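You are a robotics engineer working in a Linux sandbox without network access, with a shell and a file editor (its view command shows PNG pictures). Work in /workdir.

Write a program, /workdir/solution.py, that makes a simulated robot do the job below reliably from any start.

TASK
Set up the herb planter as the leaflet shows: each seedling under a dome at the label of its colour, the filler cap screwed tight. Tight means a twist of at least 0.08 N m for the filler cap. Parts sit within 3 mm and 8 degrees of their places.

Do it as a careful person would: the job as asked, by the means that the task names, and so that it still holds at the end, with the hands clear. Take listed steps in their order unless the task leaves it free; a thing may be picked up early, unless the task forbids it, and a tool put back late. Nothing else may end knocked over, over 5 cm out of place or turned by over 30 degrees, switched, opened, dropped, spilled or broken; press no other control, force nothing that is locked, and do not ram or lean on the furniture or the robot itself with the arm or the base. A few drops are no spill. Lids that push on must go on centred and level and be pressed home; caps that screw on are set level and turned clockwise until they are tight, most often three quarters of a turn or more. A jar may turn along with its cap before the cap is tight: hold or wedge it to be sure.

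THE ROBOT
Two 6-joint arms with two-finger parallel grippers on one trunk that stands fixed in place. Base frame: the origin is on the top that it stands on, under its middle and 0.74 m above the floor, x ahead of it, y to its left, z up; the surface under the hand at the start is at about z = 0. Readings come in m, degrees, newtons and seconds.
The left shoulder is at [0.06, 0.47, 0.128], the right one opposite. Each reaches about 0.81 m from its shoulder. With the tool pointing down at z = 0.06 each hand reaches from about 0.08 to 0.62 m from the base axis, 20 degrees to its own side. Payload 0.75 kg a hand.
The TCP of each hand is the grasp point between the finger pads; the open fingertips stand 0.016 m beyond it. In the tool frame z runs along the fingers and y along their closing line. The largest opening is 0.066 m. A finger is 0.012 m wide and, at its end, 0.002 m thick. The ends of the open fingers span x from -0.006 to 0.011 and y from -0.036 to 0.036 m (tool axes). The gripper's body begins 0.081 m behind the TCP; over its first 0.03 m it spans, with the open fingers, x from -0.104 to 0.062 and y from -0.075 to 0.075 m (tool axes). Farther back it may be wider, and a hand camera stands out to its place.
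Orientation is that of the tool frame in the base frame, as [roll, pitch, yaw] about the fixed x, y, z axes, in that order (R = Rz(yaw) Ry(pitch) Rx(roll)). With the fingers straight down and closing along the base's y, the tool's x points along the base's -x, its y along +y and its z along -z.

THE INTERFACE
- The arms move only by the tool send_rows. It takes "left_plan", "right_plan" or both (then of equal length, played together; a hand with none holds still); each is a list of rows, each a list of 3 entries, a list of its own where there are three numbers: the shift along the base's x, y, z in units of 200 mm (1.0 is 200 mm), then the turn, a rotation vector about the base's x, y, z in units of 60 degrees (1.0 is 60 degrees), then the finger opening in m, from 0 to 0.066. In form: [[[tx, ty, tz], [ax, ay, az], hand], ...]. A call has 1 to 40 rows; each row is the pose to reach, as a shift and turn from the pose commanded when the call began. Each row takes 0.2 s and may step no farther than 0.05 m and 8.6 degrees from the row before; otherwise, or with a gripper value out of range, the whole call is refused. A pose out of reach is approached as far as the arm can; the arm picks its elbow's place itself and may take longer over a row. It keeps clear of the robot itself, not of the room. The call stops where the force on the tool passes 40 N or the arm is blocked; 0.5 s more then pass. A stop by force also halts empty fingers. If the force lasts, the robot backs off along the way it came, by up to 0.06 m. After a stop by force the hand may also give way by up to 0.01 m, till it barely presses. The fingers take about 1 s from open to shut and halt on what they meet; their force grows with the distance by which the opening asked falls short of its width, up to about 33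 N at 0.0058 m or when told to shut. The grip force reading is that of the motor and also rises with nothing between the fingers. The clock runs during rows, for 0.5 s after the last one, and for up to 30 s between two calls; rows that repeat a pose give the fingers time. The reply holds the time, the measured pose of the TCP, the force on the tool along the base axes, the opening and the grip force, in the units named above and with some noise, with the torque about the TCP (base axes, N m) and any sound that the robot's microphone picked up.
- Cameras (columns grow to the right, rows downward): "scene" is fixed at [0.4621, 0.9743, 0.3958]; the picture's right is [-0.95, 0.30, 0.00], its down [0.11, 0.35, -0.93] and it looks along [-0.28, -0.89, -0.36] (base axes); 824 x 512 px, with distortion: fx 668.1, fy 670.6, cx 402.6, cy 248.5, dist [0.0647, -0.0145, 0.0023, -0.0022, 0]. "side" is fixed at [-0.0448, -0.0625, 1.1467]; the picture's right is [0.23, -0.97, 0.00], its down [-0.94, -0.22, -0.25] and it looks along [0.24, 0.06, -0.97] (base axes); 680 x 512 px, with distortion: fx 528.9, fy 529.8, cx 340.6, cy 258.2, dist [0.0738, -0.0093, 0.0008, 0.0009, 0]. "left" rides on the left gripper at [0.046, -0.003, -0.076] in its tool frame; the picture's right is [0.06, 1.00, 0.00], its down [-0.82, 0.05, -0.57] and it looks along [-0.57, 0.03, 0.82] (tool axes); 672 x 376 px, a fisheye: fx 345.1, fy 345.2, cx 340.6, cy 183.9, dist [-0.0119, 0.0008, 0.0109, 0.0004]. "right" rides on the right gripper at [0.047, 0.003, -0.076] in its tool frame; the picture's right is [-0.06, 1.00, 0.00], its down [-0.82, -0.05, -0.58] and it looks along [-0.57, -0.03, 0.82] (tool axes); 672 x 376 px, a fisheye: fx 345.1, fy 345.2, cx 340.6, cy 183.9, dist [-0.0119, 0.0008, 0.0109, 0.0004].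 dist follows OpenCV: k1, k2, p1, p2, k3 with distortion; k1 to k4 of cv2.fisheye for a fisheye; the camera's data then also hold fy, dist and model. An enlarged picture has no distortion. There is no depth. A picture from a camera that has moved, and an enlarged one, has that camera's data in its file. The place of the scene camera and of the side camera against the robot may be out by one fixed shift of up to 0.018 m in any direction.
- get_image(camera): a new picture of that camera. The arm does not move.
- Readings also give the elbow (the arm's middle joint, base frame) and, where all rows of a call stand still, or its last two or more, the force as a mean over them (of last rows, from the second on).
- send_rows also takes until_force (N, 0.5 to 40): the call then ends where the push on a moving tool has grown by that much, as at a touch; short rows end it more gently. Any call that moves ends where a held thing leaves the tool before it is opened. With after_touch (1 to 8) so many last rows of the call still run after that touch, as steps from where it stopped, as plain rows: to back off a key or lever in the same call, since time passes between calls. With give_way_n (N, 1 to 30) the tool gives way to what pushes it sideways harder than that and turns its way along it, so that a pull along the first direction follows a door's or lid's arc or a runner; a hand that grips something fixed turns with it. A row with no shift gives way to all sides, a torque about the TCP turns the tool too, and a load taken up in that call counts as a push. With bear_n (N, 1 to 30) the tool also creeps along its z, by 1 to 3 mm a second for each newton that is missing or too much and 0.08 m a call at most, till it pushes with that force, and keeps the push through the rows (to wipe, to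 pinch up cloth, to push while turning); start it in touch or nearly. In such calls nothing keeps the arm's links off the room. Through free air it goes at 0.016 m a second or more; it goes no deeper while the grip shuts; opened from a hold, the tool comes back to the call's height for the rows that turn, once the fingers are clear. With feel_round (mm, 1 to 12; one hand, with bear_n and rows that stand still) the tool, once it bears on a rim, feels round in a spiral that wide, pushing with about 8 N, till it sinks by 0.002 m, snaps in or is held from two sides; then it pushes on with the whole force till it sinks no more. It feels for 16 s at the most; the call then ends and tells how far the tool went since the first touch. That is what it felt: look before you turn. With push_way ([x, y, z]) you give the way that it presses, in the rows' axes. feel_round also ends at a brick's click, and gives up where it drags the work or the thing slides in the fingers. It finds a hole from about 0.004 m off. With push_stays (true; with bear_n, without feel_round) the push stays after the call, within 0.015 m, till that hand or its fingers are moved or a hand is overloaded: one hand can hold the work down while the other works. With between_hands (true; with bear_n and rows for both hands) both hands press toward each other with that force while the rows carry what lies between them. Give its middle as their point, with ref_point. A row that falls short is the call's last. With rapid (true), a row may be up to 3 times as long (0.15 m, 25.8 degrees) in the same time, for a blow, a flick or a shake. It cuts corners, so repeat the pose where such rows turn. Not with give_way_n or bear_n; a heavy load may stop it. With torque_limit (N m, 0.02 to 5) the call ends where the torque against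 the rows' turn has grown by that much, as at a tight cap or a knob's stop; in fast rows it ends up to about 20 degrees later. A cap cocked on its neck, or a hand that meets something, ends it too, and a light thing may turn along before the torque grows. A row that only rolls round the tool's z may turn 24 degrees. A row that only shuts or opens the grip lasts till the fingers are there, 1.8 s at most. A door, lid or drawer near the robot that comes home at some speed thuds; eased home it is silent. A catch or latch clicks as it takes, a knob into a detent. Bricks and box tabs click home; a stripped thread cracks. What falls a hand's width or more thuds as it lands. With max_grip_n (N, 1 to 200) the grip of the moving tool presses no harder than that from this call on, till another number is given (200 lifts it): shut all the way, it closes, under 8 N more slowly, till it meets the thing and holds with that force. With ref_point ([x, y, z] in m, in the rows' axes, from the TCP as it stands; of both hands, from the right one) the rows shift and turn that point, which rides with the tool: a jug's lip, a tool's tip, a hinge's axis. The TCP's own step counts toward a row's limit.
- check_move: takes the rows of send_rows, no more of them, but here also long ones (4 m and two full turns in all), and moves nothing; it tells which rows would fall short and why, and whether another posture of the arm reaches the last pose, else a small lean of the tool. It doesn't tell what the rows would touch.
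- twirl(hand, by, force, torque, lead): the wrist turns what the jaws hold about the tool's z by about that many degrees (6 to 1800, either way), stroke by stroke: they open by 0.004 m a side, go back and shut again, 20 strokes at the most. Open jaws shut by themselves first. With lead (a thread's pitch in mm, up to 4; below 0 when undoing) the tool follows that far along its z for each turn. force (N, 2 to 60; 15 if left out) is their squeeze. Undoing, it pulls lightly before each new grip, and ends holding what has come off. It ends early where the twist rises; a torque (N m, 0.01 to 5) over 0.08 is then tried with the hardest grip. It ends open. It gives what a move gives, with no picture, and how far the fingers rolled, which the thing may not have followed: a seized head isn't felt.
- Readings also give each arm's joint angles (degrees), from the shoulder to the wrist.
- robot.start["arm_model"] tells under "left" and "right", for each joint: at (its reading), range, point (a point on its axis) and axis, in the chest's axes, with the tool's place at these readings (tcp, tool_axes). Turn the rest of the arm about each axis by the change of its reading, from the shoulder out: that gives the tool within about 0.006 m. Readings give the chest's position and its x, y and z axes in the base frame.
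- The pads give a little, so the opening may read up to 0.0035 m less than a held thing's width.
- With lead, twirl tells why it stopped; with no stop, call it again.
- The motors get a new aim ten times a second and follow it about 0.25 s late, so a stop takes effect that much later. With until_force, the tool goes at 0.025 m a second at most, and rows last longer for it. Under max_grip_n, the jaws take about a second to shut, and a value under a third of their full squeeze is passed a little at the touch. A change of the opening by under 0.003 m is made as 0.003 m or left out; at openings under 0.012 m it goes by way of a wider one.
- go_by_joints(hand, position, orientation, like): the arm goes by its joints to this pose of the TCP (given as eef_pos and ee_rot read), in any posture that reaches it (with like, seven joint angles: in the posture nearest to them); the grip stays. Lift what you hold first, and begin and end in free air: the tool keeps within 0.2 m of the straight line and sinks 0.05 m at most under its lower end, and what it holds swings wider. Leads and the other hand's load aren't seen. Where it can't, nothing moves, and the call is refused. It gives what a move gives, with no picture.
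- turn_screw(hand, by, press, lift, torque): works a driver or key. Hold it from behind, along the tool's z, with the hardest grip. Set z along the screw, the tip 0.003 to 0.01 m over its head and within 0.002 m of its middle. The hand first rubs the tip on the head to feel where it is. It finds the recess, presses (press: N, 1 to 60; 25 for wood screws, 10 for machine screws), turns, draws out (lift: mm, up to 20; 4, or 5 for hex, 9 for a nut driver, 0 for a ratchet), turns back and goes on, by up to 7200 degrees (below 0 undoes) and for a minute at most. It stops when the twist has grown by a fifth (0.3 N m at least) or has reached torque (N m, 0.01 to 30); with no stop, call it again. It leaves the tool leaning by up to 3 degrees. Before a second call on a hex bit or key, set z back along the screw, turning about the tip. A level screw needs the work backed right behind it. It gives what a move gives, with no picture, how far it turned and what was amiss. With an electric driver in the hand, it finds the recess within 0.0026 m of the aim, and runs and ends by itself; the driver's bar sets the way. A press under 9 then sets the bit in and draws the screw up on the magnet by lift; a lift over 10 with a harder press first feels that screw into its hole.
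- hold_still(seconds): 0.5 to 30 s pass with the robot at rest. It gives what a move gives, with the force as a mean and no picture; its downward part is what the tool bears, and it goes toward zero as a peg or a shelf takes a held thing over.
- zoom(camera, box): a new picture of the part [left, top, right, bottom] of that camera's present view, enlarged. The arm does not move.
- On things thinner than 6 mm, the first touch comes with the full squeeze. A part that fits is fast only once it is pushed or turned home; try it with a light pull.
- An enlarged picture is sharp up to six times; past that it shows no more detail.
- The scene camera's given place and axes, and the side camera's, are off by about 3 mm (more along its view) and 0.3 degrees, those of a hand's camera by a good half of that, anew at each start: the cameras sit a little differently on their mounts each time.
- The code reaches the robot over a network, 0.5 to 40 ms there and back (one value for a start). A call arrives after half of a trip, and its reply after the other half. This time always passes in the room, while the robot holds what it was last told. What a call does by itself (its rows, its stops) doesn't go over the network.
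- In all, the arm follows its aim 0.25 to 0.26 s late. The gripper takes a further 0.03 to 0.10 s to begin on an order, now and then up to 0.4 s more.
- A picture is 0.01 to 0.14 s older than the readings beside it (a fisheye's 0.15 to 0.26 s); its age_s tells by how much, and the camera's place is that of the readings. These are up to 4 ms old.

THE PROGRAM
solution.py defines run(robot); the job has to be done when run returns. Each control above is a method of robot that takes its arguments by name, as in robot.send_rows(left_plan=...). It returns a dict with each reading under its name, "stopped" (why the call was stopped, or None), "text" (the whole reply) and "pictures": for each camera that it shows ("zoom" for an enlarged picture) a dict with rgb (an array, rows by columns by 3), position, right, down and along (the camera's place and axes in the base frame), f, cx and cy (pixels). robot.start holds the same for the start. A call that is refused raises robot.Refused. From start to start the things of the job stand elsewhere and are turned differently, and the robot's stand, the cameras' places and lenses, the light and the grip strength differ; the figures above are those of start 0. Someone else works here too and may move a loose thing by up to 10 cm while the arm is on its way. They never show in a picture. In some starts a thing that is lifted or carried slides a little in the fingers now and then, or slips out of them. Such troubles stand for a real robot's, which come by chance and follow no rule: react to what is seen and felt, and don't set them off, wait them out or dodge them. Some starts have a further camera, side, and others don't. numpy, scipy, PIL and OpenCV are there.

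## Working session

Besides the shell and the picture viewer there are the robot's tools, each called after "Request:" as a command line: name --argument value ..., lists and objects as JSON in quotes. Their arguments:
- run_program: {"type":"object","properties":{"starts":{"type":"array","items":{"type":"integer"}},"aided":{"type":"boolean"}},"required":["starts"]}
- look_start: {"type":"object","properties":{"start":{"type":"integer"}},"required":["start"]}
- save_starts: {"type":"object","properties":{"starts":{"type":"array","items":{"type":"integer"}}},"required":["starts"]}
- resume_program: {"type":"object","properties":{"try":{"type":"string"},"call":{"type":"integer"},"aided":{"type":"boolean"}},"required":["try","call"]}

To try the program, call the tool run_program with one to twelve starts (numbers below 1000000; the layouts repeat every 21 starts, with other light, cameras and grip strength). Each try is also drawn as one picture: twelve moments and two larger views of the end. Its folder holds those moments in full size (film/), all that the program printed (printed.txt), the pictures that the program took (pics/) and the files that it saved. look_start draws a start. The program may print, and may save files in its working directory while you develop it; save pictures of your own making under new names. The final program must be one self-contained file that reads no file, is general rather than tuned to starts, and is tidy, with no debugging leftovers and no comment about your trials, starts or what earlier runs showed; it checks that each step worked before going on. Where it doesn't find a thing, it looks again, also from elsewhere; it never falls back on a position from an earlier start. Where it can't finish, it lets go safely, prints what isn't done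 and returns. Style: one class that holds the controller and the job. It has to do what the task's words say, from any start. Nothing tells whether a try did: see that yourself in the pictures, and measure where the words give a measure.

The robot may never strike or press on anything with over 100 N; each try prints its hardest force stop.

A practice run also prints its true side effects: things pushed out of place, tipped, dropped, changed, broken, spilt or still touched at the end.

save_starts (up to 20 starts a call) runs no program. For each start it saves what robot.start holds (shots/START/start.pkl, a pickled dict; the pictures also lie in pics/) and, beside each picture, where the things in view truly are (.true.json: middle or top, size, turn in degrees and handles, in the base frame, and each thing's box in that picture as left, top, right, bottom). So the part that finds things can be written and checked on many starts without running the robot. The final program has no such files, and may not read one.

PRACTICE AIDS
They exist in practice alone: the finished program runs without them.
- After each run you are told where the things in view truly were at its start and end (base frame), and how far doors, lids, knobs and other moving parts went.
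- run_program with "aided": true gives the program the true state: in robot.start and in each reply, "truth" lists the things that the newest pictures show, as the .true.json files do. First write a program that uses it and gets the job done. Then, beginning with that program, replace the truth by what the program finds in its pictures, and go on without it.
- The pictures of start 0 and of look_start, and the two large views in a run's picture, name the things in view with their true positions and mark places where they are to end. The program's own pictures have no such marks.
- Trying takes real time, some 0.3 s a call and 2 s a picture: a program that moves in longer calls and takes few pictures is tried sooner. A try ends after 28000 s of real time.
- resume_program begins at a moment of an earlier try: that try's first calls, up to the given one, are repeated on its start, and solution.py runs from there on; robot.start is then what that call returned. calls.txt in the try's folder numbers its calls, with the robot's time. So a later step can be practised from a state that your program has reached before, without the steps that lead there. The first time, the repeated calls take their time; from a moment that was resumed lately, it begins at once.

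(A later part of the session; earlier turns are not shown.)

Request:
resume_program --try "030_start114" --call 477 --aided true

```text
start 114: the program crashed; ended at 1220 s after 3 calls; force stops 0; side effects: none; picture: runs/031_start114/film.png
truly, at the start (base frame, m): planter tank middle [0.241, -0.072, 0.035], turned -101.0 degrees; level float middle [0.362, -0.439, 0.045], turned 142.0 degrees; planter deck middle [0.422, -0.158, 0.021], turned -91.0 degrees; planting cup middle [0.192, 0.223, 0.024], turned -145.0 degrees; basil seedling middle [0.475, 0.084, 0.04], turned -54.0 degrees; seedling dome middle [0.108, -0.305, 0.035], turned -176.0 degrees; planting cup middle [0.271, 0.401, 0.024], turned 74.0 degrees; shiso seedling middle [0.34, 0.3, 0.044], turned -62.0 degrees; seedling dome middle [0.292, -0.345, 0.035], turned -149.0 degrees; planting cup middle [0.081, 0.32, 0.024], turned -164.0 degrees; chive seedling middle [0.33, 0.225, 0.044], turned -27.0 degrees; seedling dome middle [0.245, -0.491, 0.035], turned -10.0 degrees; lamp post middle [0.459, -0.473, 0.084], turned -70.0 degrees; lamp hood middle [0.469, 0.283, 0.015], turned 90.0 degrees; filler cap middle [0.413, -0.367, 0.008], turned -116.0 degrees; seedling holder middle [0.33, 0.225, 0.012], turned -97.0 degrees
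truly, at the end (base frame, m): planter tank middle [0.241, -0.072, 0.035], turned -101.0 degrees; level float middle [0.255, -0.202, 0.053], turned 176.0 degrees; planter deck middle [0.241, -0.072, 0.085], turned -101.0 degrees; planting cup middle [0.229, -0.07, 0.066], turned 54.0 degrees; basil seedling middle [0.244, 0.015, 0.086], turned -7.0 degrees; seedling dome middle [0.212, -0.153, 0.116], turned 173.0 degrees; planting cup middle [0.245, 0.014, 0.066], turned 16.0 degrees; shiso seedling middle [0.23, -0.071, 0.086], turned 84.0 degrees; seedling dome middle [0.246, 0.015, 0.116], turned 95.0 degrees; planting cup middle [0.213, -0.153, 0.066], turned 49.0 degrees; chive seedling middle [0.213, -0.155, 0.086], turned 141.0 degrees; seedling dome middle [0.229, -0.069, 0.116], turned 54.0 degrees; lamp post middle [0.282, -0.081, 0.159], turned -101.0 degrees; lamp hood middle [0.251, -0.075, 0.228], turned -101.0 degrees; filler cap middle [0.306, 0.044, 0.086], turned -38.0 degrees; planter leaflet middle [0.649, -0.105, 0.133], turned -90.0 degrees
scene {'name': 'planter deck', 'centre': [0.241, -0.072, 0.085], 'size': [0.3, 0.13, 0.042], 'yaw': -101.0, 'tilt': 0, 'foot_top_z': [0.064, 0.106]}
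scene {'name': 'lamp post', 'centre': [0.282, -0.081, 0.159], 'size': [0.02, 0.012, 0.16], 'yaw': -101.0, 'tilt': 2, 'foot_top_z': [0.079, 0.239]}
scene {'name': 'lamp hood', 'centre': [0.251, -0.075, 0.228], 'size': [0.23, 0.085, 0.03], 'yaw': -101.0, 'tilt': 3, 'foot_top_z': [0.209, 0.246]}
right {'name': 'planter deck', 'centre': [0.241, -0.072, 0.085], 'size': [0.3, 0.13, 0.042], 'yaw': -101.0, 'tilt': 0, 'foot_top_z': [0.064, 0.106]}
right {'name': 'lamp post', 'centre': [0.282, -0.081, 0.159], 'size': [0.02, 0.012, 0.16], 'yaw': -101.0, 'tilt': 2, 'foot_top_z': [0.079, 0.239]}
right {'name': 'lamp hood', 'centre': [0.251, -0.075, 0.228], 'size': [0.23, 0.085, 0.03], 'yaw': -101.0, 'tilt': 3, 'foot_top_z': [0.209, 0.246]}
left {'name': 'planter deck', 'centre': [0.241, -0.072, 0.085], 'size': [0.3, 0.13, 0.042], 'yaw': -101.0, 'tilt': 0, 'foot_top_z': [0.064, 0.106]}
left {'name': 'lamp post', 'centre': [0.282, -0.081, 0.159], 'size': [0.02, 0.012, 0.16], 'yaw': -101.0, 'tilt': 2, 'foot_top_z': [0.079, 0.239]}
left {'name': 'lamp hood', 'centre': [0.251, -0.075, 0.228], 'size': [0.23, 0.085, 0.03], 'yaw': -101.0, 'tilt': 3, 'foot_top_z': [0.209, 0.246]}
Traceback (most recent call last):
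  File "solution.py", line 8, in run
    print(r["right_eef_pos"], r["right_ee_rot"])
          ~^^^^^^^^^^^^^^^^^
KeyError: 'right_eef_pos'
```

```bash
cd /workdir && sed -n 200,555p src/f_planter.py
```

```text
        ways = [[raised(start, height, radius), raised(goal, height, radius)]
                for height, radius in ((0.25, 1), (0.32, 1), (0.39, 1), (0.32, 0.36), (0.45, 0.33), (0.45, 0.22))]
        best, least = [], lack([])
        for k in range(len(ways) + effort):
            if least <= 0:
                break
            if k < len(ways):
                via = ways[k]
            else:
                bend = rng.standard_normal((2, 6)) * rng.choice([0, 0.03, 0.08], (2, 1)) / SWING
                via = np.clip((best if len(best) else ways[0]) + bend, JOINT_LOW + 3 * DEG, JOINT_HIGH - 3 * DEG)
            lacking = lack(via)
            if lacking < least:
                best, least = via, lacking
        return [*best, goal], least

    # -------------------------------------------------------------- moving

    def call(self, control, **arguments):
        try:
            reply = getattr(self.robot, control)(**arguments)
        except self.robot.Refused as refusal:
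            raise RuntimeError(f"{control} was refused: {refusal}") from None
        if "left_eef_pos" in reply:
            self.read(reply)
        return reply

    def leads(self, hand, q):
        """How far each joint's command must lead it to bear its load, and how much further to turn it."""
        arm = self.arms[hand]
        load = leverage(q) * (1 + (WEIGHT.get(arm["holds"], 0.02) if arm["holds"] else 0))
        return SAG[0] + SAG[1] * load + arm["lead"][:6], FRICTION[0] + FRICTION[1] * np.abs(load) + arm["lead"][6:]

    def guess_command(self, hand):
        """Rows count from the commanded pose, which is not told: at the start and after a stop it is guessed."""
        arm = self.arms[hand]
        arm["command"], J = forward(arm["q"] + 0.7 * self.leads(hand, arm["q"])[0])
        J[:3] = arm["command"][:3, :3] @ J[:3]
        arm["lead_cov"] = np.diag(np.r_[np.zeros(6), LEAD_ERROR] ** 2)
        arm["lead_cov"][:6, :6] = (J * (np.array([0.2, 0.5, 0.3, 0.2, 0.25, 0.3]) * DEG) ** 2) @ J.T

    def learn_leads(self, hand, turned, missed, way):
        """Corrects the commanded pose and the leads by what the joints that were led fell short in free air."""
        arm, led = self.arms[hand], way != 0
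        kept = np.r_[np.ones(6), np.full(12, np.exp(-np.abs(turned) @ SWING / 0.4))]
        arm["lead"] *= kept[6:]
        cov = arm["lead_cov"] * np.outer(kept, kept) + np.diag((1 - kept ** 2) * np.r_[np.zeros(6), LEAD_ERROR] ** 2)
        T, J = forward(arm["q"])
        to_joints = np.linalg.inv(np.vstack([T[:3, :3] @ J[:3], J[3:]]))[led]
        H = np.hstack([-to_joints, np.eye(6)[led], np.diag(way)[led]])
        expected = H @ cov @ H.T + to_joints @ spread(0.55, 0.15) @ to_joints.T + np.eye(led.sum()) * (0.04 * DEG) ** 2
        expected *= max(1, missed[led] @ np.linalg.solve(expected, missed[led]) / 20)
        gain = cov @ H.T @ np.linalg.inv(expected)
        change = gain @ missed[led]
        arm["command"] = moved(arm["command"], change[:3]) @ frame(R=rot(change[3:6]))
        arm["lead"] += change[6:]
        arm["lead_cov"] = cov - gain @ H @ cov

    def send(self, hand, aims, **options):
        """Commands joint angles one after the other, as rows of the tool's poses; returns the last reply."""
        arm, tools = self.arms[hand], []
        for before, aim in zip([inverse(arm["command"]), *aims], aims):
            d = motion(*links(np.array([before, aim]))[-1])
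            count = int(max(np.linalg.norm(d[:3]) / 0.042, np.linalg.norm(d[3:]) / (7.8 * DEG))) + 1
            tools += list(links(np.linspace(before, aim, count + 1)[1:])[-1])
        while tools:
            origin, rows = arm["command"], []
            while tools and len(rows) < 40:
                turn = rotvec(tools[0][:3, :3] @ origin[:3, :3].T)
                if np.linalg.norm(turn) > 160 * DEG:
                    break
                arm["command"] = tools.pop(0)
                shift = (arm["command"] - origin)[:3, 3]
                rows.append([(shift / 0.2).tolist(), (turn / (60 * DEG)).tolist(), arm["opening"]])
            reply = self.call("send_rows", **{hand + "_plan": rows}, **options)
            if reply["stopped"] or "out of reach" in reply["text"]:
                self.guess_command(hand)
                if "torque_limit" in options and "torque" in str(reply["stopped"]):
                    return reply
                if "force" in str(reply["stopped"]):
                    self.bumped(hand)
                raise RuntimeError(f"the {hand} arm was stopped: {reply['stopped'] or 'out of reach'}")
        return reply

    def bumped(self, hand):
        """Notes that the things near a hand may have been shoved, so that they are found anew."""
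        points = apply(self.place(hand), hand_points(self.arms[hand]["width"]))
        near = {self.root(name) for name, gap in zip(self.things(), gaps(points, self.standing())) if gap < 0.035}
        self.gone |= near - {"leaflet", self.arms[hand]["holds"]}

    def follow(self, hand, path, free=True, **options):
        """Moves through postures, leading each joint; in free air it learns from where the arm comes to rest."""
        start = reached = self.arms[hand]["q"]
        way, aims = np.zeros(6), []
        for q in path:
            turning = np.abs(q - reached) > 0.025 * DEG
            way, reached = np.where(turning, np.sign(q - reached), way), np.where(turning, q, reached)
            sag, friction = self.leads(hand, reached)
            aims.append(reached + sag + way * friction)
        reply = self.send(hand, aims + [aims[-1], aims[-1], aims[-1] - way * friction * EASE_OFF], **options)
        if free and way.any():
            self.learn_leads(hand, reached - start, reached - self.arms[hand]["q"], way)
        return reply

    def travel(self, hand, goal):
        """Goes to a posture, over and round what is in the way."""
        corners, lacking = self.route(hand, goal, effort=120)
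        if lacking > 0.5:
            raise RuntimeError(f"no free way for the {hand} arm")
        path, last = [], self.arms[hand]["q"]
        for corner in corners:
            turn = np.abs(corner - last)
            if turn.max() > 0.02 * DEG or corner is corners[-1]:
                steps = max(turn @ SWING / 0.05, np.sqrt(turn @ SWING / 0.005), turn.max() / (7 * DEG))
                path += [last + (corner - last) * share for share in eased(steps)]
                last = corner
        self.follow(hand, path)

    def steer(self, hand, goal, free=True):
        """Takes the tool straight to a frame nearby."""
        start = self.place(hand)
        d = motion(start, goal)
        shares = eased(max(np.linalg.norm(d[:3]) / 0.012, np.linalg.norm(d[3:]) / (5 * DEG)))
        self.follow(hand, self.posture(hand, np.array([start @ step(d * share) for share in shares])), free)

    def settle(self, hand, goal, sideways, upward, tip=(0, 0, 0), free=True):
        """Steers to a frame till a point that rides on the tool is that near its place; returns what is missing."""
        before = 0
        for lenience in 1 + np.arange(6) / 4:
            self.steer(hand, goal, free)
            missing = apply(goal, tip) - apply(self.place(hand), tip)
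            there = np.linalg.norm(missing[:2]) < sideways * lenience and abs(missing[2]) < upward * lenience
            blocked = not free and (missing[2] < -0.007 or max(missing[2], before) < -0.003)
            if there or blocked:
                break
            before = missing[2]
        return missing

    def grip(self, hand, opening, **options):
        """Opens or shuts the fingers, with the push taken off the joints."""
        arm = self.arms[hand]
        arm["opening"] = float(opening)
        self.send(hand, [arm["q"] + self.leads(hand, arm["q"])[0]] * (4 if opening else 9), **options)

    def park(self, hand):
        home = self.posture(hand, frame([0.28, 0.44 * SIDE[hand], 0.3], tool_axes(0)))
        if np.abs(home - self.arms[hand]["q"]).max() > 8 * DEG:
            self.travel(hand, home)

    def make_way(self, hand):
        """Parks the other arm, and this one first if it bars that."""
        try:
            self.park(OTHER[hand])
        except RuntimeError:
            self.park(hand)
            self.park(OTHER[hand])

    # -------------------------------------------------------------- looking

    def look(self, hand, point=None, span=0.1):
        """A picture of the hand's camera; with a point, an enlarged one of that much around it."""
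        arm = self.arms[hand]
        if point is None:
            picture = self.call("get_image", camera=hand)["pictures"][hand]
            gain = table_gain(picture["rgb"])
            arm["gain"] = arm["gain"] if gain is None else gain
        else:
            lens = self.robot.start["pictures"][hand]
            point, size = apply(inv(self.place(hand + " camera")), point), np.array(lens["rgb"].shape[1::-1])
            half = np.clip(span / 2 * lens["f"] / np.linalg.norm(point), 45, 180)
            middle = np.clip(project(lens, point), half, size - half)
            box = [int(value) for value in (*(middle - half), *(middle + half))]
            picture = self.call("zoom", camera=hand, box=box)["pictures"]["zoom"]
        return dict(rgb=(picture["rgb"] * arm["gain"]).astype(np.float32), glare=250 * arm["gain"], maps={},
                    lens=picture, hand=hand, blur=1.0 if point is None else 1.5,
                    turn=inv(camera_frame(picture)) @ arm["tool"] @ arm["mount"])

    def eye(self, view):
        return self.place(view["hand"] + " camera") @ inv(view["turn"])

    def in_sight(self, view, things):
        """Of things (shape, place), those that a view may show, with their poses in its axes."""
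        into, lens, near = inv(self.eye(view)), view["lens"], []
        field = np.hypot(lens["cx"], lens["cy"]) / lens["f"]
        for model, T in things:
            middle = apply(into @ T, model["middle"])
            distance, radius = np.linalg.norm(middle), model["radius"]
            if distance < radius or np.arccos(middle[2] / distance) < field + np.arcsin(radius / distance):
                near.append((model, into @ T))
        return near

    def robot_shapes(self, view):
        return self.fixtures + self.arm_shapes(OTHER[view["hand"]]) + self.arm_shapes(view["hand"])[-2:]

    def measure(self, view, name, leeway):
        """Fits a thing in a view, allowing for that much more than is known of its place."""
        T, H = self.relation(view["hand"] + " camera", name)
        others = self.in_sight(view, self.standing([name]) + self.robot_shapes(view) + [(WALLS, np.eye(4))])
        known = H @ self.cov @ H.T
        found = fit(view, self.nodes[name]["shape"], view["turn"] @ T, known + leeway, others)
        if found is None or found["due"] < 14:
            return None
        soften = np.linalg.inv(np.eye(6) + 0.12 * found["info"] @ spread(0.15, 0.08)) * 0.12
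        info, vector = soften @ found["info"], soften @ found["vector"]
        surprise = vector @ (np.linalg.solve(info + np.linalg.inv(spread(40, 30)), vector)
                             - np.linalg.solve(np.eye(6) + known @ info, known @ vector))
        return dict(found, info=info, vector=vector, surprise=surprise,
                    good=found["share"] > CUES[self.nodes[name]["kind"]][3])

    def track(self, view, name, leeway=None):
        """Corrects a thing's place from a view: True if it is seen, False if it is not where it should show, and
        None if the view does not show that place. With leeway it may have moved by that much."""
        found = self.measure(view, name, spread(0.4, 0.3))
        if found and leeway is not None:
            farther = self.measure(view, name, leeway)
            if farther and farther["share"] > found["share"] + 0.08:
                found = farther
        if not found or not found["good"]:
            if found and found["share"] < 0.2 and found["shown"] > 0.7 and self.loose(name):
                self.gone.add(name)
            return found and False
        self.gone.discard(name)
        if found["surprise"] > 22:
            if leeway is None:
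                return False
            self.loosen(name, leeway)
        self.observe(view["hand"] + " camera", name, found["info"], found["vector"])
        return True

    def find_tips(self, view):
        """Corrects the camera's place on the hand from the open fingertips."""
        T, H = self.relation(view["hand"] + " camera", view["hand"])
        found = fit(view, TIPS, view["turn"] @ T, H @ self.cov @ H.T + spread(0.3, 0.05))
        if found and found["share"] > 0.75:
            soften = np.linalg.inv(np.eye(6) + 0.3 * found["info"] @ spread((0.3, 0.2, 0.5), 0.2)) * 0.3
            self.observe(view["hand"] + " camera", view["hand"], soften @ found["info"], soften @ found["vector"])

    def viewpoint(self, hand, point, distance, slant, bearing, about):
        """A posture from which the camera sees a point past all things but those that the look is about, as near
        to that distance, that slant from upright and that bearing as it can."""
        yaws, slants, distances = [a.ravel() for a in np.meshgrid(
            np.arange(24) * 15 * DEG, np.arange(-35, 76, 10) * DEG, distance * np.array([0.8, 1, 1.25, 1.6, 2.1]))]
        sights = np.stack([np.sin(slants) * np.cos(yaws), np.sin(slants) * np.sin(yaws), -np.cos(slants)], 1)
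        eyes = point - sights * distances[:, None]
        tools = joint(2, yaws) @ joint(1, SIGHT - slants) @ frame(R=tool_axes(0))
        tools[:, :3, 3] = eyes - tools[:, :3, :3] @ self.nodes[hand + " camera"]["pose"][:3, 3]
        q = self.posture(hand, tools)
        cost = (strain(q) + 4 * np.log(distances / distance) ** 2 + ((np.abs(slants) - slant) / (25 * DEG)) ** 2
                + 0.6 * np.abs(q - self.arms[hand]["q"]) @ SWING)
        if bearing is not None:
            cost += 2 * np.sin(yaws - bearing) ** 2
        order = np.argsort(cost)[:np.isfinite(cost).sum()]
        screens = self.standing(about) + self.fixtures + self.arm_shapes(OTHER[hand])
        for some in np.array_split(order, len(order) // 25 + 1) if len(order) else ():
            lines = eyes[some, None] + (point - eyes[some, None]) * np.linspace(0, 0.9, 30)[:, None]
            for k in some[(self.room(hand, q[some]).min(-1) > 0.03) & (clearance(lines, screens) > 0.008)][:4]:
                if self.route(hand, q[k])[1] < 0.2:
                    return q[k]
        raise RuntimeError("no place to look from")

    def inspect(self, hand, point, distance, slant=25 * DEG, bearing=None, about=()):
        """Goes to where the hand's camera sees a point, and takes a picture."""
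        posture = self.viewpoint(hand, np.array(point, float), distance, slant, bearing, about)
        self.arms[hand]["opening"] = WIDE_OPEN
        self.travel(hand, posture)
        return self.look(hand)

    def nearer_hand(self, point):
        """The empty hand on a point's side, with the other arm out of its way."""
        hand = min(HANDS, key=lambda hand: (bool(self.arms[hand]["holds"]), -SIDE[hand] * point[1]))
        self.make_way(hand)
        return hand

    # -------------------------------------------------------------- planning

    def shyness(self, hand, q):
        """A cost for postures that the robot, going by its readings, would find too near its body, and for those
        like one in which the present step has gone wrong."""
        tools = self.arms[hand]["shoulder"] @ links(q)[-1]
        cost = crowding(clearance(carried(tools, hand_points(WIDE_OPEN)), self.fixtures), 13 * MM, 25 * MM)
        for T in self.arms[hand]["mishaps"]:
            alike = np.exp(2 * (tools[:, :3, :3] * T[:3, :3]).sum((1, 2)) - 6)
            cost += 0.6 * alike * (np.linalg.norm(tools[:, :3, 3] - T[:3, 3], axis=1) < 0.12)
        return cost

    def grip_costs(self, hand, name, poses, careful, grips=None):
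        """The cost of each grip (or of the one it has), and the best turn for it, on a part at each of these poses."""
        node, how = self.nodes[name], self.nodes[name]["how"]
        grips = grips or [dict(node["grip"], hold=inv(node["pose"]))]
        openings = np.array([grip["opening"] for grip in grips])
        tools = poses[:, None, None] @ how["turns"] @ np.array([grip["hold"] for grip in grips])[:, None]
        costs, palm = np.full(tools.shape[:3], np.inf), tools[..., 2, :3] @ PALM["corners"].T + tools[..., 2, 3:]
        able = np.nonzero((palm.min(-1) > 5 * MM) & (np.abs(tools[..., 2, 1]) < 0.55))
        tools = tools[able]
        q, slant = self.posture(hand, tools), np.arccos(np.clip(-tools[:, 2, 2], -1, 1))
        cost = (strain(q) + 0.5 * strain(self.posture(hand, frame(UP * how["rise"]) @ tools)) + 0.1 * np.abs(q[:, 5])
                + (slant / (40 * DEG)) ** 2 + (slant / (60 * DEG)) ** 6
                + 0.3 * (tools[:, 2, 0] < -0.1) + (tools[:, 2, 1] / 0.25) ** 2)
        for k, pose in enumerate(poses) if careful else ():
            some, others = (able[0] == k) & np.isfinite(cost), self.bulk(name)
            if some.any():
                gape = tools[some, None, :3, 1] * openings[able[1][some], None, None] / 2
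                fingers = np.hstack([carried(tools[some], finger["points"]) + side * gape
                                     for finger, side in zip(FINGERS, (1, -1))])
                forearms = self.body(hand, q[some])[1]
                rest = np.hstack([carried(tools[some], PALM["points"]), carried(forearms, LINK["points"])])
                cost[some] += (crowding(headroom(fingers, others), 0.3 * MM, 6 * MM) + self.shyness(hand, q[some])
                               + crowding(headroom(rest, others + [(node["shape"], pose)]), 5 * MM, 25 * MM))
        costs[able] = cost
        return costs.min(-1), costs.argmin(-1)

    def free_spots(self, name, margin=0.02):
        """Poses on the table, that far from all else, where a part could be stood or, if it is tipped, laid."""
        node = self.nodes[name]
        shifts = np.array([frame([x, y, 0]) for x in np.arange(0.08, 0.58, 0.03) for y in np.arange(-0.45, 0.46, 0.03)])
        spots = (shifts[:, None] @ resting(node["kind"], 0, 15)).reshape(-1, 4, 4)
        if node["kind"] in FALLS and tilt(self.place(name)) > 20 * DEG:
            lying = (shifts[:, None] @ resting(node["kind"], FALLS[node["kind"]][1], 30)).reshape(-1, 4, 4)
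            spots = np.vstack([spots, lying[::7]])
        points = node["shape"]["points"]
        points = points[np.unique((points / 0.025).round(), axis=0, return_index=True)[1]]
        return spots[clearance(carried(spots, points), self.bulk(name)) > margin]

    def plan(self, name, goal):
        """How to take a part to its goal, or else to a spot on the table that brings it nearer to that: cost, hand,
        grip and that spot. A part that has fallen over may need two such stops."""
        node, tipped = self.nodes[name], tilt(self.place(name)) > 20 * DEG
        grips = node["how"]["grips"] + SPARE_GRIPS.get(node["kind"], []) * int(tipped)

        def costs(poses, careful):
            return np.stack([self.grip_costs(hand, name, poses, careful, grips) for hand in HANDS], 2)

        (here, onward), (turns, _) = costs(np.array([self.place(name), goal]), True)

        def way(cost, spot=None):
            side, k = np.unravel_index(cost.argmin(), cost.shape)
            hold = node["how"]["turns"][int(turns[side, k])] @ grips[k]["hold"]
            return dict(cost=cost.min(), hand=HANDS[side], grip=dict(grips[k], hold=hold), spot=spot)

        def by_way_of(spot_costs):
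            return here + spot_costs + RELAY_COST + (spot_costs + onward).min((-2, -1), keepdims=True)

        best = way(here + onward)
        spots = self.free_spots(name) if best["cost"] > RELAY_COST + 1 else ()
        if len(spots):
            rough = np.concatenate([costs(some, False)[0] for some in np.array_split(spots, len(spots) // 200 + 1)])
            if tipped:
                onward = np.minimum(onward, rough[spots[:, 2, 2] > 0.99].min(0, initial=np.inf) + RELAY_COST + 1)
            hopes = by_way_of(rough).min((1, 2))
            order = np.argsort(hopes)
            for k in (*order[:45], *order[spots[order, 2, 2] < 0.99][:25]):
                if hopes[k] < best["cost"] - 0.3:
                    option = way(by_way_of(costs(spots[k:k + 1], True)[0, 0]), spots[k])
                    best = option if option["cost"] < best["cost"] else best
        return best
```

```bash
cd /workdir && cat src/e_ways.py; cat dev.py | head -150
```

```text
# ------------------------------------------------------------------ how each part is found and handled

# The colour that gives a thing away, that patch's height and width (mm), and the share of its edges that must show.
CUES = {"deck": ("wood", 14, 90, 0.62), "tank": ("white", 35, 100, 0.62), "hood": ("white", 18, 30, 0.62),
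        "stand": ("wood", 28, 60, 0.7), "tray": ("black", 24, 50, 0.6), "cap": ("blue", 14, 30, 0.65),
        "float": ("red", 55, 8, 0.65), "cup": ("black", 40, 50, 0.55), "dome": ("white", 66, 14, 0.65),
        "post": ("white", 80, 20, 0.55), "sleeve": ("white", 34, 30, 0.55), "leaflet": ("white", 0, 100, 0.4),
        **{herb: (herb, 46, 12, 0.5) for herb in HERBS}}
PROOF = {"post": 0.88}  # a bare bar fits many straight edges, so more of it must show if it may lie anywhere
GLASS_CUE = ("glass", 30, 45)  # for a dome whose knob is underneath
# How many turns about its own z leave a thing the same; round things count as 24.
SYMMETRY = {"deck": 1, "hood": 1, "leaflet": 1, "tank": 2, "tray": 2, "post": 2, "stand": 4}
# How far a part that fell is tipped (degrees): leaning on something, lying, and upside down.
FALLS = {"cup": (35, 72.4, 180), "dome": (35, 90, 136), "cap": (45, 90, 180), "float": (45, 96.8), "post": (45, 90),
         **{herb: (35, 81.8) for herb in HERBS}}
LOOSE = ("stand", "hood", "tray", "cap", "float", *HERBS, "cup 1", "cup 2", "cup 3", "dome 1", "dome 2", "dome 3")
# The first views of the left hand, mirrored for the right: the point (x, y) and distance (m), slant and bearing.
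SURVEY = ((0.43, 0, 0.4, 20, 0), (0.25, 0, 0.36, 10, 0), (0.36, 0, 0.36, 35, 90), (0.33, 0, 0.34, 25, -45),
          *((x, y, 0.34, 25, 0) for x, y in ((0.4, 0.36), (0.26, 0.3), (0.12, 0.26), (0.54, 0.4), (0.38, 0.56))))
GRID = [(x, y, 0.03) for y in (-0.5, -0.3, -0.1, 0.1, 0.3, 0.5) for x in (0.12, 0.3, 0.48)]  # for a further search
# How far a thing may have gone unnoticed: standing, in the fingers (tool axes), and the planter as a whole.
NUDGE, SLIP, SHOVE = spread((6, 6, 2), (2, 2, 4)), spread((3, 1, 4), (2, 6, 2)), spread((6, 6, 0.1), (0.02, 0.02, 2))
SWAY = spread(0.1, (1.2, 1.2, 0.6))  # the post's play in its socket
WEIGHT = {"deck": 0.21, "hood": 0.12}  # against that of the arm; the other parts weigh next to nothing
DECK_TOP = 0.078
SAFE_HEIGHT = 0.18  # above all things; the arms keep to it while one is not found
FINGERTIP = np.array([3.5, 0, 17]) * MM
TIGHT, CAP_PITCH = 0.13, 3.3  # the twist that the cap must stand (N m), and how far it sinks in a turn (mm)


def grips_on(kind, floor, width, at=(0, 0), flipped=False, spare=True):
    """Grips on a part from above, or with flipped from its foot, at many leans: each the tool's frame in the part's
    axes, the width between the fingers, their opening before, and the point that they pinch. The fingers' ends go
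    as far as height floor; width is the part's measure there along y, or along x and y if both serve (mm). A spare
    grip may lean further, and opens less."""
    steepest, margin = (90, 12 * MM) if spare else (67.5, 20 * MM)
    base, grips = frame(np.array([*at, floor]) * MM, rot([np.pi * flipped, 0, 0])), []
    end = FINGERS[0]["points"][FINGERS[0]["points"][:, 2] > -6 * MM]
    for lean in np.arange(-steepest, steepest + 1, 7.5) * DEG:
        axes = tool_axes(0, lean)
        x, _, z = (end @ axes.T).T / MM
        back = axes[0] @ [3.5 + np.clip(lean / (8 * DEG), -2, 2), 0, 17]
        if abs(lean) > 35 * DEG:  # the fingertips must not reach the table under a part that lies on it
            back = np.sign(lean) * ((np.sign(lean) * x).max() - min(np.min(width) / 3, 6))
        for k, yaw in enumerate(np.arange(0, 360 / SYMMETRY.get(kind, 24), 180 / np.size(width)) * DEG):
            span = np.ravel(width)[-1 - k % np.size(width)] * MM
            grips.append(dict(hold=base @ frame(yaw=yaw) @ frame(np.array([-back, 0, -z.min()]) * MM, axes), width=span,
                              opening=min(WIDE_OPEN, span + margin), point=apply(base, UP * 5 * MM)))
    return grips


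def handling(kind, floor, width, force, entry, rise, slack, twist=0.0, at=(0, 0)):
    """How a part is gripped and fitted. It meets its seat entry above home, where it may be slack off the middle,
    and is free at rise (all mm). Where it sticks it is twisted to and fro by twist degrees."""
    count = SYMMETRY.get(kind, 24)
    return dict(grips=grips_on(kind, floor, width, at, spare=False), force=force, entry=entry * MM, rise=rise * MM,
                turns=joint(2, np.arange(count) * 2 * np.pi / count), slack=slack * MM, twist=twist * DEG)


HANDLING = {"float": handling("float", 69, 7.8, 25, 26, 78, 1.2),
            "deck": handling("deck", 18, 26, 200, 23, 45, 1.5, 0.4, SOCKET),
            "cap": handling("cap", 3, 33.2, 200, 6, 30, 1.2),
            "cup": handling("cup", 41.5, 51.4, 15, 10, 50, 2.0),
            "dome": handling("dome", 58.5, 14, 20, 9, 55, 1.5),
            "post": handling("post", 132, (20, 12), 200, 27, 45, 1.2, 2.0),
            "hood": handling("hood", 15.5, (34, 26), 200, 26, 42, 1.2, 2.0),
            **{herb: handling(herb, 46, 38.2, 15, 10, 58, 2.0) for herb in HERBS}}
# Further grips for parts that have fallen over.
SPARE_GRIPS = {"float": grips_on("float", 40, 7.8) + grips_on("float", 3, 23.6),
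               "post": [grip for floor in (95, 60, 25) for grip in grips_on("post", floor, (20, 12))],
               "cup": grips_on("cup", 31, 43.6, flipped=True), "cap": grips_on("cap", 13, 33.2, flipped=True),
               "dome": grips_on("dome", 22, 57.4) + grips_on("dome", 20, 57.4, flipped=True)}


def seat(at, height):
    return frame(np.array([*at, height]) * MM)


def resting(kind, lean, stride):
    """Poses of a thing on the table's origin, tipped by lean and turned in steps of stride (degrees)."""
    if not lean:
        return joint(2, np.arange(0, 360 / SYMMETRY.get(kind, 360), stride) * DEG)
    faces = [frame(R=rot([lean * DEG, 0, 0])) @ frame(yaw=spin) for spin in (0, np.pi / 2)[:1 + (kind in SYMMETRY)]]
    return np.vstack([joint(2, np.arange(0, 360 if lean < 180 else 1, stride) * DEG)
                      @ moved(T, -UP * apply(T, SHAPES[kind]["corners"])[:, 2].min()) for T in faces])


def hull_mask(view, things):
    """The pixels that things (shape, pose in the camera's axes) cover."""
    mask = np.zeros(view["rgb"].shape[:2], np.uint8)
    for model, pose in things:
        for piece in model["solids"]:
            points = apply(pose, piece["skin"])
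            points = points[points[:, 2] > 0.01]
            if len(points) > 2:
                cv2.fillConvexPoly(mask, cv2.convexHull(project(view["lens"], points).astype(np.int32)), 1)
    return cv2.dilate(mask, np.ones((7, 7), np.uint8)) > 0


def on_table(points):
    return ((points[..., :2] > TABLE[0]) & (points[..., :2] < TABLE[1])).all(-1)


def on_level(view, eye, pixels, height):
    """Where the rays of pixels, from a camera at frame eye, meet a level plane."""
    way = rays(view["lens"], pixels) @ eye[:3, :3].T
    return eye[:3, 3] + way * (eye[2, 3] - height) / np.maximum(-way[..., 2:], 1e-3)


def cue_spots(view, eye, colour, width, height, known):
    """Places at a height where a patch of a colour shows that the known things do not explain."""
    rows, columns = view["rgb"].shape[:2]
    grid = on_level(view, eye, np.stack(np.meshgrid(np.arange(2, columns, 4), np.arange(2, rows, 4)), -1), height)
    inside = on_table(grid) & (np.linalg.norm(grid - eye[:3, 3], axis=-1) < 0.62)
    patch = colour_map(view, COLOUR_ID[colour]) * ~hull_mask(view, known)
    patch *= cv2.resize(inside.astype(np.float32), (columns, rows))
    size = 0.3 * width * MM * view["lens"]["f"] / (1.15 * (eye[2, 3] - height))
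    heat = cv2.GaussianBlur(patch, (0, 0), size) - 0.5 * cv2.GaussianBlur(patch, (0, 0), 3 * size)
    for _ in range(6 if width < 20 else 4):
        _, peak, _, pixel = cv2.minMaxLoc(heat)
        if peak < 0.15:
            return
        cv2.circle(heat, pixel, int(4 * size + 6), 0, -1)
        yield on_level(view, eye, pixel, height)


def sweep(view, eye, model, poses, reach):
    """Shifts each of a model's poses over the table to where its outline fits best; the best come first."""
    stride = max(3 * MM, reach / 12)
    line_up = np.arange(-reach, reach + 1e-6, stride)
    shifts = np.stack(np.meshgrid(line_up, line_up, 0), -1).reshape(-1, 3)
    rng, lens, found = np.random.default_rng(0), view["lens"], []
    for T in poses:
        pose = inv(eye) @ T
        _, P, D, inner, outer, length = contour(model, inv(pose)[:3, 3], lens["f"])
        length = length * (inner != outer)
        if not length.any():
            continue
        pick = rng.choice(len(P), 70, p=length / length.sum())
        X = apply(pose, P[pick])
        normal = unit(project(lens, apply(pose, P[pick] + D[pick] * 1e-4)) - project(lens, X))[:, ::-1] * [-1, 1]
        gap = max(1.5, 0.8 * stride * lens["f"] / np.linalg.norm(X.mean(0)))
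        score = outline_score(view, project(lens, X + (shifts @ eye[:3, :3])[:, None]), normal, inner[pick], gap)
        found.append((score.max() / len(pick), moved(T, shifts[score.argmax()])))
    return sorted(found, key=lambda entry: -entry[0])


def other_herb(view, pose, kind):
    """Whether a thing at this pose is a seedling whose band does not show its own colour."""
    if kind not in HERBS:
        return False
    eye = inv(pose)[:3, 3]
    angles = np.arctan2(eye[1], eye[0]) + np.linspace(-0.9, 0.9, 15)
    band = np.stack([19.1 * np.cos(angles), 19.1 * np.sin(angles), np.full(15, 46.0)], 1) * MM
    pixels = project(view["lens"], apply(pose, band))[None]
    votes = [sample(colour_map(view, COLOUR_ID[herb]), pixels).mean() for herb in HERBS]
    return HERBS[np.argmax(votes)] != kind or max(votes) <= 0.35




# ================================================================== development wrapper (not in the final program)
import pickle, time, traceback, os, base64, zlib
np.set_printoptions(precision=2, suppress=True, linewidth=220, floatmode='fixed', sign=' ')
KIND={'planter tank':'tank','planter deck':'deck','level float':'float','planting cup':'cup','basil seedling':'green','shiso seedling':'purple','chive seedling':'yellow','seedling dome':'dome','lamp post':'post','lamp hood':'hood','filler cap':'cap','post holder':'stand','seedling holder':'tray'}
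def truthT(t):
    T=frame([t['centre'][0],t['centre'][1],t['foot_top_z'][0]],yaw=t['yaw']*DEG)
    return T@frame([0,.0295,0]) if t['name']=='lamp hood' else T
RESUME=[]
UNTIL=None
SABOTAGE={}
class Dev(Planter):
    def __init__(s,robot):
        s.n=0; s.t0=time.time(); s.f=open('dev.txt','w'); s.logf=open('log.pkl','wb'); s.truth=robot.start.get('truth') or []; s.time=0; s.im=None
        s.seen=[dict(t) for t in s.truth]; os.makedirs('v',exist_ok=True); s.keep('start',{},robot.start); s.resumed=bool(RESUME)
        if RESUME:
            s.__dict__.update(min((pickle.loads(zlib.decompress(base64.b64decode(x))) for x in RESUME),key=lambda d:sum(np.linalg.norm(d['arms'][h]['tool'][:3,3]-robot.start[h+'_eef_pos']) for h in HANDS))); s.robot=robot; s.resumed=True
            robot.start=dict(robot.start,pictures=s.lenses); s.shapes=dict(SHAPES,deck=deck_shape(s.labels or ()))
            for n,v in s.nodes.items(): v['shape']=s.shapes.get(n.split()[0]); v['how']=HANDLING.get(n.split()[0])
            s.fixtures=[(MAST,np.eye(4))]+[(ARM_BASE,frame(a['shoulder'][:3,3]*[1,1,0])) for a in s.arms.values()]
        else:
            s.lenses={h:dict(robot.start['pictures'][h],rgb=np.zeros(robot.start['pictures'][h]['rgb'].shape[:2],bool)) for h in HANDS}; super().__init__(robot)
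    def keep(s,control,args,r):
        pickle.dump(dict(r,control=control,args=args,n=s.n,pictures={c:dict(p) for c,p in r.get('pictures',{}).items() if control in('start','get_image','zoom')}),s.logf); s.logf.flush()
    def note(s,*a):
        print('%4d %5.0f %5.0f'%(s.n,s.time,time.time()-s.t0),*[('%.4f'%x if isinstance(x,float) else x) for x in a],file=s.f,flush=True)
    def call(s,control,**a):
        s.n+=1
        try: r=super().call(control,**a)
        except RuntimeError: s.n-=1; raise
        s.keep(control,a,r); s.time=r.get('t',s.time)
        if 'truth' in r: s.truth=r['truth']
        extra=[l for l in r['text'].split('\n') if l and 'joints allow' not in l and not l.startswith(('left_','right_','chest','t:'))]
        if control=='send_rows' and (r.get('stopped') or extra): s.note('REPLY',r.get('stopped'),extra)
        return r
    def flush_view(s):
        if s.im is not None: cv2.imwrite(s.im[0],s.im[1],[cv2.IMWRITE_JPEG_QUALITY,85])
        s.im=None
    def look(s,hand,*a,**k):
        s.flush_view(); v=super().look(hand,*a,**k); sc=2 if v['blur']==1 else 1
        s.im=['v/%04d.jpg'%s.n,cv2.resize(np.clip(v['rgb'][...,::-1]*1.2,0,255).astype(np.uint8),None,fx=sc,fy=sc,interpolation=cv2.INTER_CUBIC),sc]
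        cv2.putText(s.im[1],'%d %s'%(s.n,hand),(5,20),0,.7,(0,255,255),2); s.note('look',hand,'zoom' if sc==1 else '','tcp',s.place(hand)[:3,3]*1e3); return v
    def measure(s,view,name,leeway):
        r=super().measure(view,name,leeway); s.fits.append(r); return r
    fits=[]
    def true_of(s,name):
        kind=name.split()[0]; c=[t for t in s.truth if KIND.get(t['name'])==kind]
        if c: mid=apply(s.place(name),SHAPES[kind]['middle']); return min(c,key=lambda t:np.linalg.norm(mid-t['centre']))
    def true_error(s,name):
        kind=name.split()[0]; T=s.place(name); t=s.true_of(name)
        if not t: return ''
        e=(apply(T,SHAPES[kind]['middle'])-t['centre'])/MM
        return 'err %s tilt %.1f/%s'%(e,tilt(T)/DEG,t['tilt'])+(' yaw %.1f'%(wrap(heading(T)-t['yaw']*DEG,2*np.pi/SYMMETRY[kind])/DEG) if kind in SYMMETRY else '')
    def track(s,view,name,leeway=None):
        s.fits=[]; ok=super().track(view,name,leeway); rs=[r for r in s.fits if r]
        if rs:
            r=rs[-1] if len(rs)>1 and rs[-1]['share']>rs[0]['share']+.08 else rs[0]; sc=s.im[2] if s.im else 1
            for u,q,e in zip(project(view['lens'],apply(r['pose'],r['edges']['P'])),r['quality'],r['residual']) if s.im else ():
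                cv2.circle(s.im[1],tuple(int(x) for x in np.round(((u+.5)*sc-.5)*8)),7,(0,255,0) if q>.25 and abs(e)<1.2*view['blur'] else (0,0,255) if q>.25 else (255,0,255),-1,shift=3)
            s.note('   ',name.ljust(7),ok,'sh %.2f len %3d shown %.2f chi %4.1f'%(r['share'],r['length'],r['shown'],r['surprise']),'d',r['d'][:3]/MM,r['d'][3:]/DEG,s.true_error(name))
        elif leeway is not None: s.note('   ',name.ljust(7),ok)
        return ok
    def search(s,view,name):
        super().search(view,name)
        if name in s.things(): s.note('FOUND',name,s.place(name)[:3,3]/MM,s.true_error(name))
    def search_fallen(s,view,name):
        t=time.time(); s.note('FALLEN?',name); super().search_fallen(view,name)
        if name in s.things(): s.note('FOUND fallen',name,s.place(name)[:3,3]/MM,s.true_error(name))
    def pick(s,hand,name,hold):
        super().pick(hand,name,hold); rng=s.__dict__.setdefault('rng',np.random.default_rng(int(abs(s.arms['left']['mount'][:3].sum())*1e7)))
        if name not in s.__dict__.setdefault('spoilt',[]) and rng.random()<SABOTAGE.get(name.split()[0],0):
            s.spoilt.append(name); T=s.place(hand); w=rng.standard_normal(3)*[1,1,0]; goal=s.place('tank')[:3,3]; d=(goal-T[:3,3])*[1,1,0]
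            shift=unit(d)*rng.choice([0,.03,.06,np.linalg.norm(d)],p=[.25,.3,.3,.15])+UP*rng.uniform(.01,.05)
            if np.linalg.norm(shift)>.1: shift[2]=max(0,.13-s.place(name)[2,3])
            q=s.posture(hand,frame(T[:3,3]+shift,rot(unit(w)*rng.uniform(10,28)*DEG)@T[:3,:3]))
            if np.isfinite(strain(q)) and s.room(hand,q).min()>.004:
                s.travel(hand,q); s.note('SABOTAGE',name,s.place(name)[:3,3]/MM,'tilt %.0f'%(tilt(s.place(name))/DEG)); s.grip(hand,WIDE_OPEN); s.arms[hand]['opening']=0.
                raise RuntimeError('sabotage')
    def steer(s,hand,goal,free=True):
        super().steer(hand,goal,free); m=(goal-s.place(hand))[:3,3]; s.note('steer',hand,'free' if free else 'touch','miss',m/MM,'rot',motion(s.place(hand),goal)[3:]/DEG,'z %.1f'%(goal[2,3]/MM))
    def twist(s,hand,angle):
        q=s.arms[hand]['q'][5]; ok=super().twist(hand,angle); s.note('screw',(s.arms[hand]['q'][5]-q)/DEG,angle/DEG,ok,'z %.1f'%(s.nodes['cap']['pose'][2,3]/MM)); return ok
    def wiggle(s,hand,name,*a):
        s.note('WIGGLE',name,a[-1]); super().wiggle(hand,name,*a)
    def lower(s,hand,name,parent,home):
        s.note('OVER',name,parent,motion(s.place(parent)@home,s.place(name))/np.r_[[MM]*3,[DEG]*3],s.true_error(name),'|',s.true_error(parent) if parent!='table' else ''); return super().lower(hand,name,parent,home)
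    def dropped(s,hand):
        name=s.arms[hand]['holds']; s.note('DROPPED',name,s.place(name)[:3,3]/MM); super().dropped(hand); s.note('DROPPED to',s.nodes[name]['parent'])
    def travel(s,hand,goal):
        super().travel(hand,goal); s.note('travel',hand,'miss',(goal-s.arms[hand]['q'])/DEG,'q',s.arms[hand]['q']/DEG)
    def grip(s,hand,opening,**k):
        super().grip(hand,opening,**k); s.note('grip',hand,float(opening),'width %.1f'%(s.arms[hand]['width']/MM))
    def doubt(s,a,b):
        d=super().doubt(a,b); s.note('doubt',a,b,'%.2f'%(d[0]/MM)); return d
    def plan(s,name,goal):
        w=super().plan(name,goal); s.note('PLAN',name,w['hand'],'lean %.0f'%(np.arcsin(w['grip']['hold'][2,0])/DEG),'w %.0f z %.0f'%(w['grip']['width']/MM,w['grip']['point'][2]/MM),'cost %.1f'%w['cost'],None if w['spot'] is None else (w['spot'][:2,3].round(2).tolist(),round(tilt(w['spot'])/DEG))); return w
    def attempt(s,action,*a):
        def logged(*a):
            try: return action(*a)
            except RuntimeError as e: s.note('TROUBLE',e); raise
            except ValueError: s.note('TROUBLE BUG',traceback.format_exc()[-700:].replace('\n',' | ')); raise
        return super().attempt(logged,*a)
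    def state(s):
        for h,a in s.arms.items(): s.note(h,'offsets',a['error'][:6]/DEG,'base',(s.place(h+' base')[:3,3]-a['shoulder'][:3,3])/MM,'mount',motion(a['mount'],s.nodes[h+' camera']['pose'])[:3]/MM)
        for name in s.things():
            s.note('  =',name.ljust(7),s.nodes[name]['parent'].ljust(7),s.nodes[name]['pose'][:3,3]/MM,'yaw %.1f'%(heading(s.nodes[name]['pose'])/DEG),s.true_error(name) if name not in('leaflet','sleeve') else '')
    def save(s,tag):
        keep={k:v for k,v in s.__dict__.items() if k not in('robot','f','logf','im','fits','t0','shapes','fixtures')}
        keep['nodes']={k:dict(v,shape=None) for k,v in s.nodes.items()}
        pickle.dump(keep,open('state_%04d.pkl'%s.n,'wb')); s.note('STATE',tag,s.n)
    def survey(s):
        if not s.resumed: super().survey(); s.state(); s.note('MISSING',s.missing())
    def finish(s,name,parent,home):
        s.save('before '+name); ok=super().finish(name,parent,home)
        s.note('DONE' if ok else 'FAILED',name,*((motion(home,s.nodes[name]['pose'])[:3]/MM,motion(home,s.nodes[name]['pose'])[3:]/DEG,s.true_of(name)) if name in s.nodes else ()))
        if UNTIL in(name,'one'): raise SystemExit
        if not ok and SABOTAGE and name!='deck': s.__dict__.setdefault('skipped',[]).append(name); return True
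        return ok
    def remaining(s):
        sk=s.__dict__.get('skipped',[]); return [x for x in super().remaining() if x[0] not in sk and x[1] not in sk]
    def run(s):
        try: super().run()
        except SystemExit: pass
        except Exception:
            s.note(traceback.format_exc()); print(traceback.format_exc()[-600:])
        finally:
            s.flush_view(); s.state(); print('calls',s.n,'real %.0f'%(time.time()-s.t0))
def run(robot):
    Dev(robot).run()
```

```bash
cd /workdir && for d in runs/030_start* runs/022_start* runs/021_start*; do [ -f $d/dev.txt ] || continue; awk '/OVER hood post/{f=1;print FILENAME} f&&/ (post|hood) +(True|False)/{print} f&&/WIGGLE|DONE|TROUBLE/{print} /DONE hood|PLAN/{f=0}' $d/dev.txt | head -7 | sed -E 's/\[ +/[/g; s/ +/ /g' | cut -c1-130; done 2>/dev/null | head -120
```

```text
runs/030_start106/dev.txt
 473 1172 1172 WIGGLE hood 0.9000
 474 1177 1181 WIGGLE hood 1.8000
 479 1187 1196 hood True sh 0.91 len 134 shown 0.50 chi 5.6 d [0.11 -3.87 1.01] [3.49 -0.07 -0.32] 
 479 1187 1196 DONE hood [-0.14 0.26 0.24] [1.15 -0.06 -0.04] None
runs/030_start107/dev.txt
 493 1242 1191 WIGGLE hood 0.9000
 494 1247 1199 WIGGLE hood 1.8000
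 499 1257 1213 hood True sh 0.92 len 157 shown 0.55 chi 5.6 d [0.32 -2.80 1.07] [3.38 -0.33 -0.09] 
 499 1257 1213 DONE hood [-0.11 -0.14 0.14] [1.12 -0.28 -0.06] None
runs/030_start108/dev.txt
 526 1351 1289 hood True sh 0.91 len 134 shown 0.51 chi 5.4 d [-0.02 -3.13 0.92] [3.34 0.23 -0.10] 
 526 1351 1289 DONE hood [-0.06 -0.02 0.11] [1.37 0.18 0.02] None
runs/030_start109/dev.txt
 452 1110 1112 hood True sh 0.83 len 126 shown 0.50 chi 5.8 d [0.07 -2.76 1.07] [3.31 0.26 -0.00] 
 452 1110 1112 DONE hood [0.05 0.24 0.16] [1.42 0.29 -0.06] None
runs/030_start110/dev.txt
 475 1166 1162 hood True sh 0.94 len 147 shown 0.49 chi 5.8 d [0.33 -3.03 0.80] [3.39 -0.07 -0.22] 
 475 1166 1162 DONE hood [-0.11 0.22 0.18] [1.41 -0.36 -0.14] None
runs/030_start111/dev.txt
 512 1303 1251 hood True sh 0.91 len 132 shown 0.44 chi 6.1 d [-0.34 -3.01 0.97] [3.48 -0.26 -0.05] 
 512 1303 1251 DONE hood [0.43 0.27 0.21] [1.41 -0.33 -0.03] None
runs/030_start112/dev.txt
 505 1299 1212 hood True sh 0.87 len 156 shown 0.55 chi 4.7 d [-0.93 -2.93 1.24] [2.94 0.11 -0.32] 
 505 1299 1212 DONE hood [-0.10 0.27 0.15] [1.02 0.41 -0.11] None
runs/030_start113/dev.txt
 503 1229 1190 hood True sh 0.88 len 140 shown 0.48 chi 6.1 d [-0.26 -2.83 0.80] [3.39 -0.08 -0.36] 
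 503 1229 1190 DONE hood [-0.61 0.02 0.15] [1.47 -0.18 -0.12] None
runs/030_start114/dev.txt
 472 1210 1149 WIGGLE hood 0.9000
 477 1220 1162 post True sh 0.66 len 21 shown 0.69 chi 12.0 d [-0.11 0.20 -0.06] [1.10 4.12 0.10] 
 477 1220 1162 hood True sh 0.96 len 143 shown 0.46 chi 185.0 d [-9.50 -0.17 0.78] [3.01 -3.76 0.58] 
runs/030_start114/dev.txt
 505 1290 1226 WIGGLE hood 0.9000
 506 1295 1235 WIGGLE hood 1.8000
runs/030_start115/dev.txt
 518 1330 1215 post False sh 0.35 len 6 shown 0.53 chi 6.8 d [0.44 0.19 0.14] [1.69 2.62 0.07] 
 518 1330 1215 hood True sh 0.97 len 155 shown 0.50 chi 8.6 d [-0.13 -3.44 1.23] [4.03 0.22 0.01] 
 518 1330 1215 DONE hood [-0.03 0.22 0.25] [1.64 0.45 -0.03] None
runs/030_start116/dev.txt
 514 1295 1216 hood True sh 0.91 len 174 shown 0.57 chi 3.3 d [0.04 -3.38 0.44] [2.75 -0.44 0.10] 
 514 1295 1216 DONE hood [0.44 0.21 0.08] [0.85 -0.37 0.03] None
runs/030_start117/dev.txt
 459 1158 1109 hood True sh 0.98 len 165 shown 0.49 chi 4.4 d [-0.16 -2.74 0.41] [3.02 -0.01 -0.15] 
 459 1158 1109 DONE hood [-0.09 0.13 0.09] [1.18 0.05 -0.02] None
runs/022_start101/dev.txt
 552 1449 1683 hood True sh 0.85 len 160 shown 0.57 chi 3.1 d [-0.15 -2.89 0.47] [2.68 -0.25 0.08] err [4.87 -2.19 0.47] tilt 2.4/
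 552 1449 1683 DONE hood [0.07 -0.05 0.11] [0.81 -0.14 -0.03] {'name': 'lamp hood', 'centre': [0.23, 0.011, 0.227], 'size': [0.23,
runs/022_start103/dev.txt
 555 1524 1855 WIGGLE hood 0.9000
 560 1534 1869 hood True sh 0.90 len 169 shown 0.53 chi 4.3 d [-0.54 -3.17 0.44] [3.06 -0.38 0.06] err [3.33 1.73 0.28] tilt 3.0/3
 560 1534 1869 DONE hood [-0.18 0.18 0.17] [1.08 -0.22 0.09] {'name': 'lamp hood', 'centre': [0.242, -0.07, 0.227], 'size': [0.23,
runs/022_start105/dev.txt
 535 1422 1713 hood True sh 0.98 len 97 shown 0.35 chi 4.9 d [0.09 -3.24 0.84] [3.49 -0.17 0.15] err [1.31 1.15 -0.61] tilt 2.6/3 
 535 1422 1713 DONE hood [-0.15 0.09 0.12] [0.96 -0.24 0.07] {'name': 'lamp hood', 'centre': [0.229, 0.072, 0.228], 'size': [0.23,
runs/022_start93/dev.txt
 573 1588 1952 hood True sh 0.96 len 149 shown 0.49 chi 5.9 d [-0.31 -3.36 0.85] [3.47 0.18 0.10] err [-2.50 -2.52 -0.85] tilt 3.3
 573 1588 1952 DONE hood [0.26 0.45 0.18] [1.42 0.42 -0.00] {'name': 'lamp hood', 'centre': [0.252, -0.077, 0.228], 'size': [0.23,
runs/022_start94/dev.txt
 652 1817 2063 hood True sh 0.96 len 154 shown 0.49 chi 8.2 d [-0.51 -3.25 1.75] [3.75 0.28 0.02] err [-9.17 -2.64 -0.69] tilt 3.4
 652 1817 2063 DONE hood [-0.40 0.21 0.22] [1.55 0.65 -0.07] {'name': 'lamp hood', 'centre': [0.282, -0.091, 0.228], 'size': [0.23
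runs/022_start95/dev.txt
 588 1630 1948 hood True sh 0.94 len 182 shown 0.56 chi 4.3 d [0.10 -2.72 -0.13] [2.99 -0.13 -0.02] err [-2.12 1.90 0.43] tilt 2.9
 588 1630 1948 DONE hood [-0.01 -0.08 0.12] [1.24 -0.12 -0.07] {'name': 'lamp hood', 'centre': [0.297, 0.014, 0.227], 'size': [0.2
runs/022_start96/dev.txt
 547 1522 1715 post False sh 0.47 len 14 shown 0.67 chi 7.6 d [-0.30 0.75 -0.00] [0.22 -3.12 -0.20] err [-11.87 -0.91 0.06] tilt 0
 547 1522 1716 hood True sh 0.92 len 140 shown 0.50 chi 5.1 d [-0.10 -2.55 0.98] [3.10 -0.17 -0.00] err [-9.81 -0.97 -0.29] tilt 2
 547 1522 1716 DONE hood [-0.09 0.10 0.19] [1.18 -0.38 0.13] {'name': 'lamp hood', 'centre': [0.221, -0.069, 0.228], 'size': [0.23
runs/022_start98/dev.txt
 573 1553 1837 WIGGLE hood 0.9000
 574 1558 1845 WIGGLE hood 1.8000
 579 1569 1860 hood True sh 0.90 len 158 shown 0.54 chi 6.6 d [0.45 -2.52 1.00] [3.46 -0.01 0.26] err [-3.41 1.83 -0.74] tilt 3.2/
 579 1569 1860 DONE hood [0.46 0.10 0.21] [1.37 -0.24 0.11] {'name': 'lamp hood', 'centre': [0.28, -0.087, 0.228], 'size': [0.23, 
```

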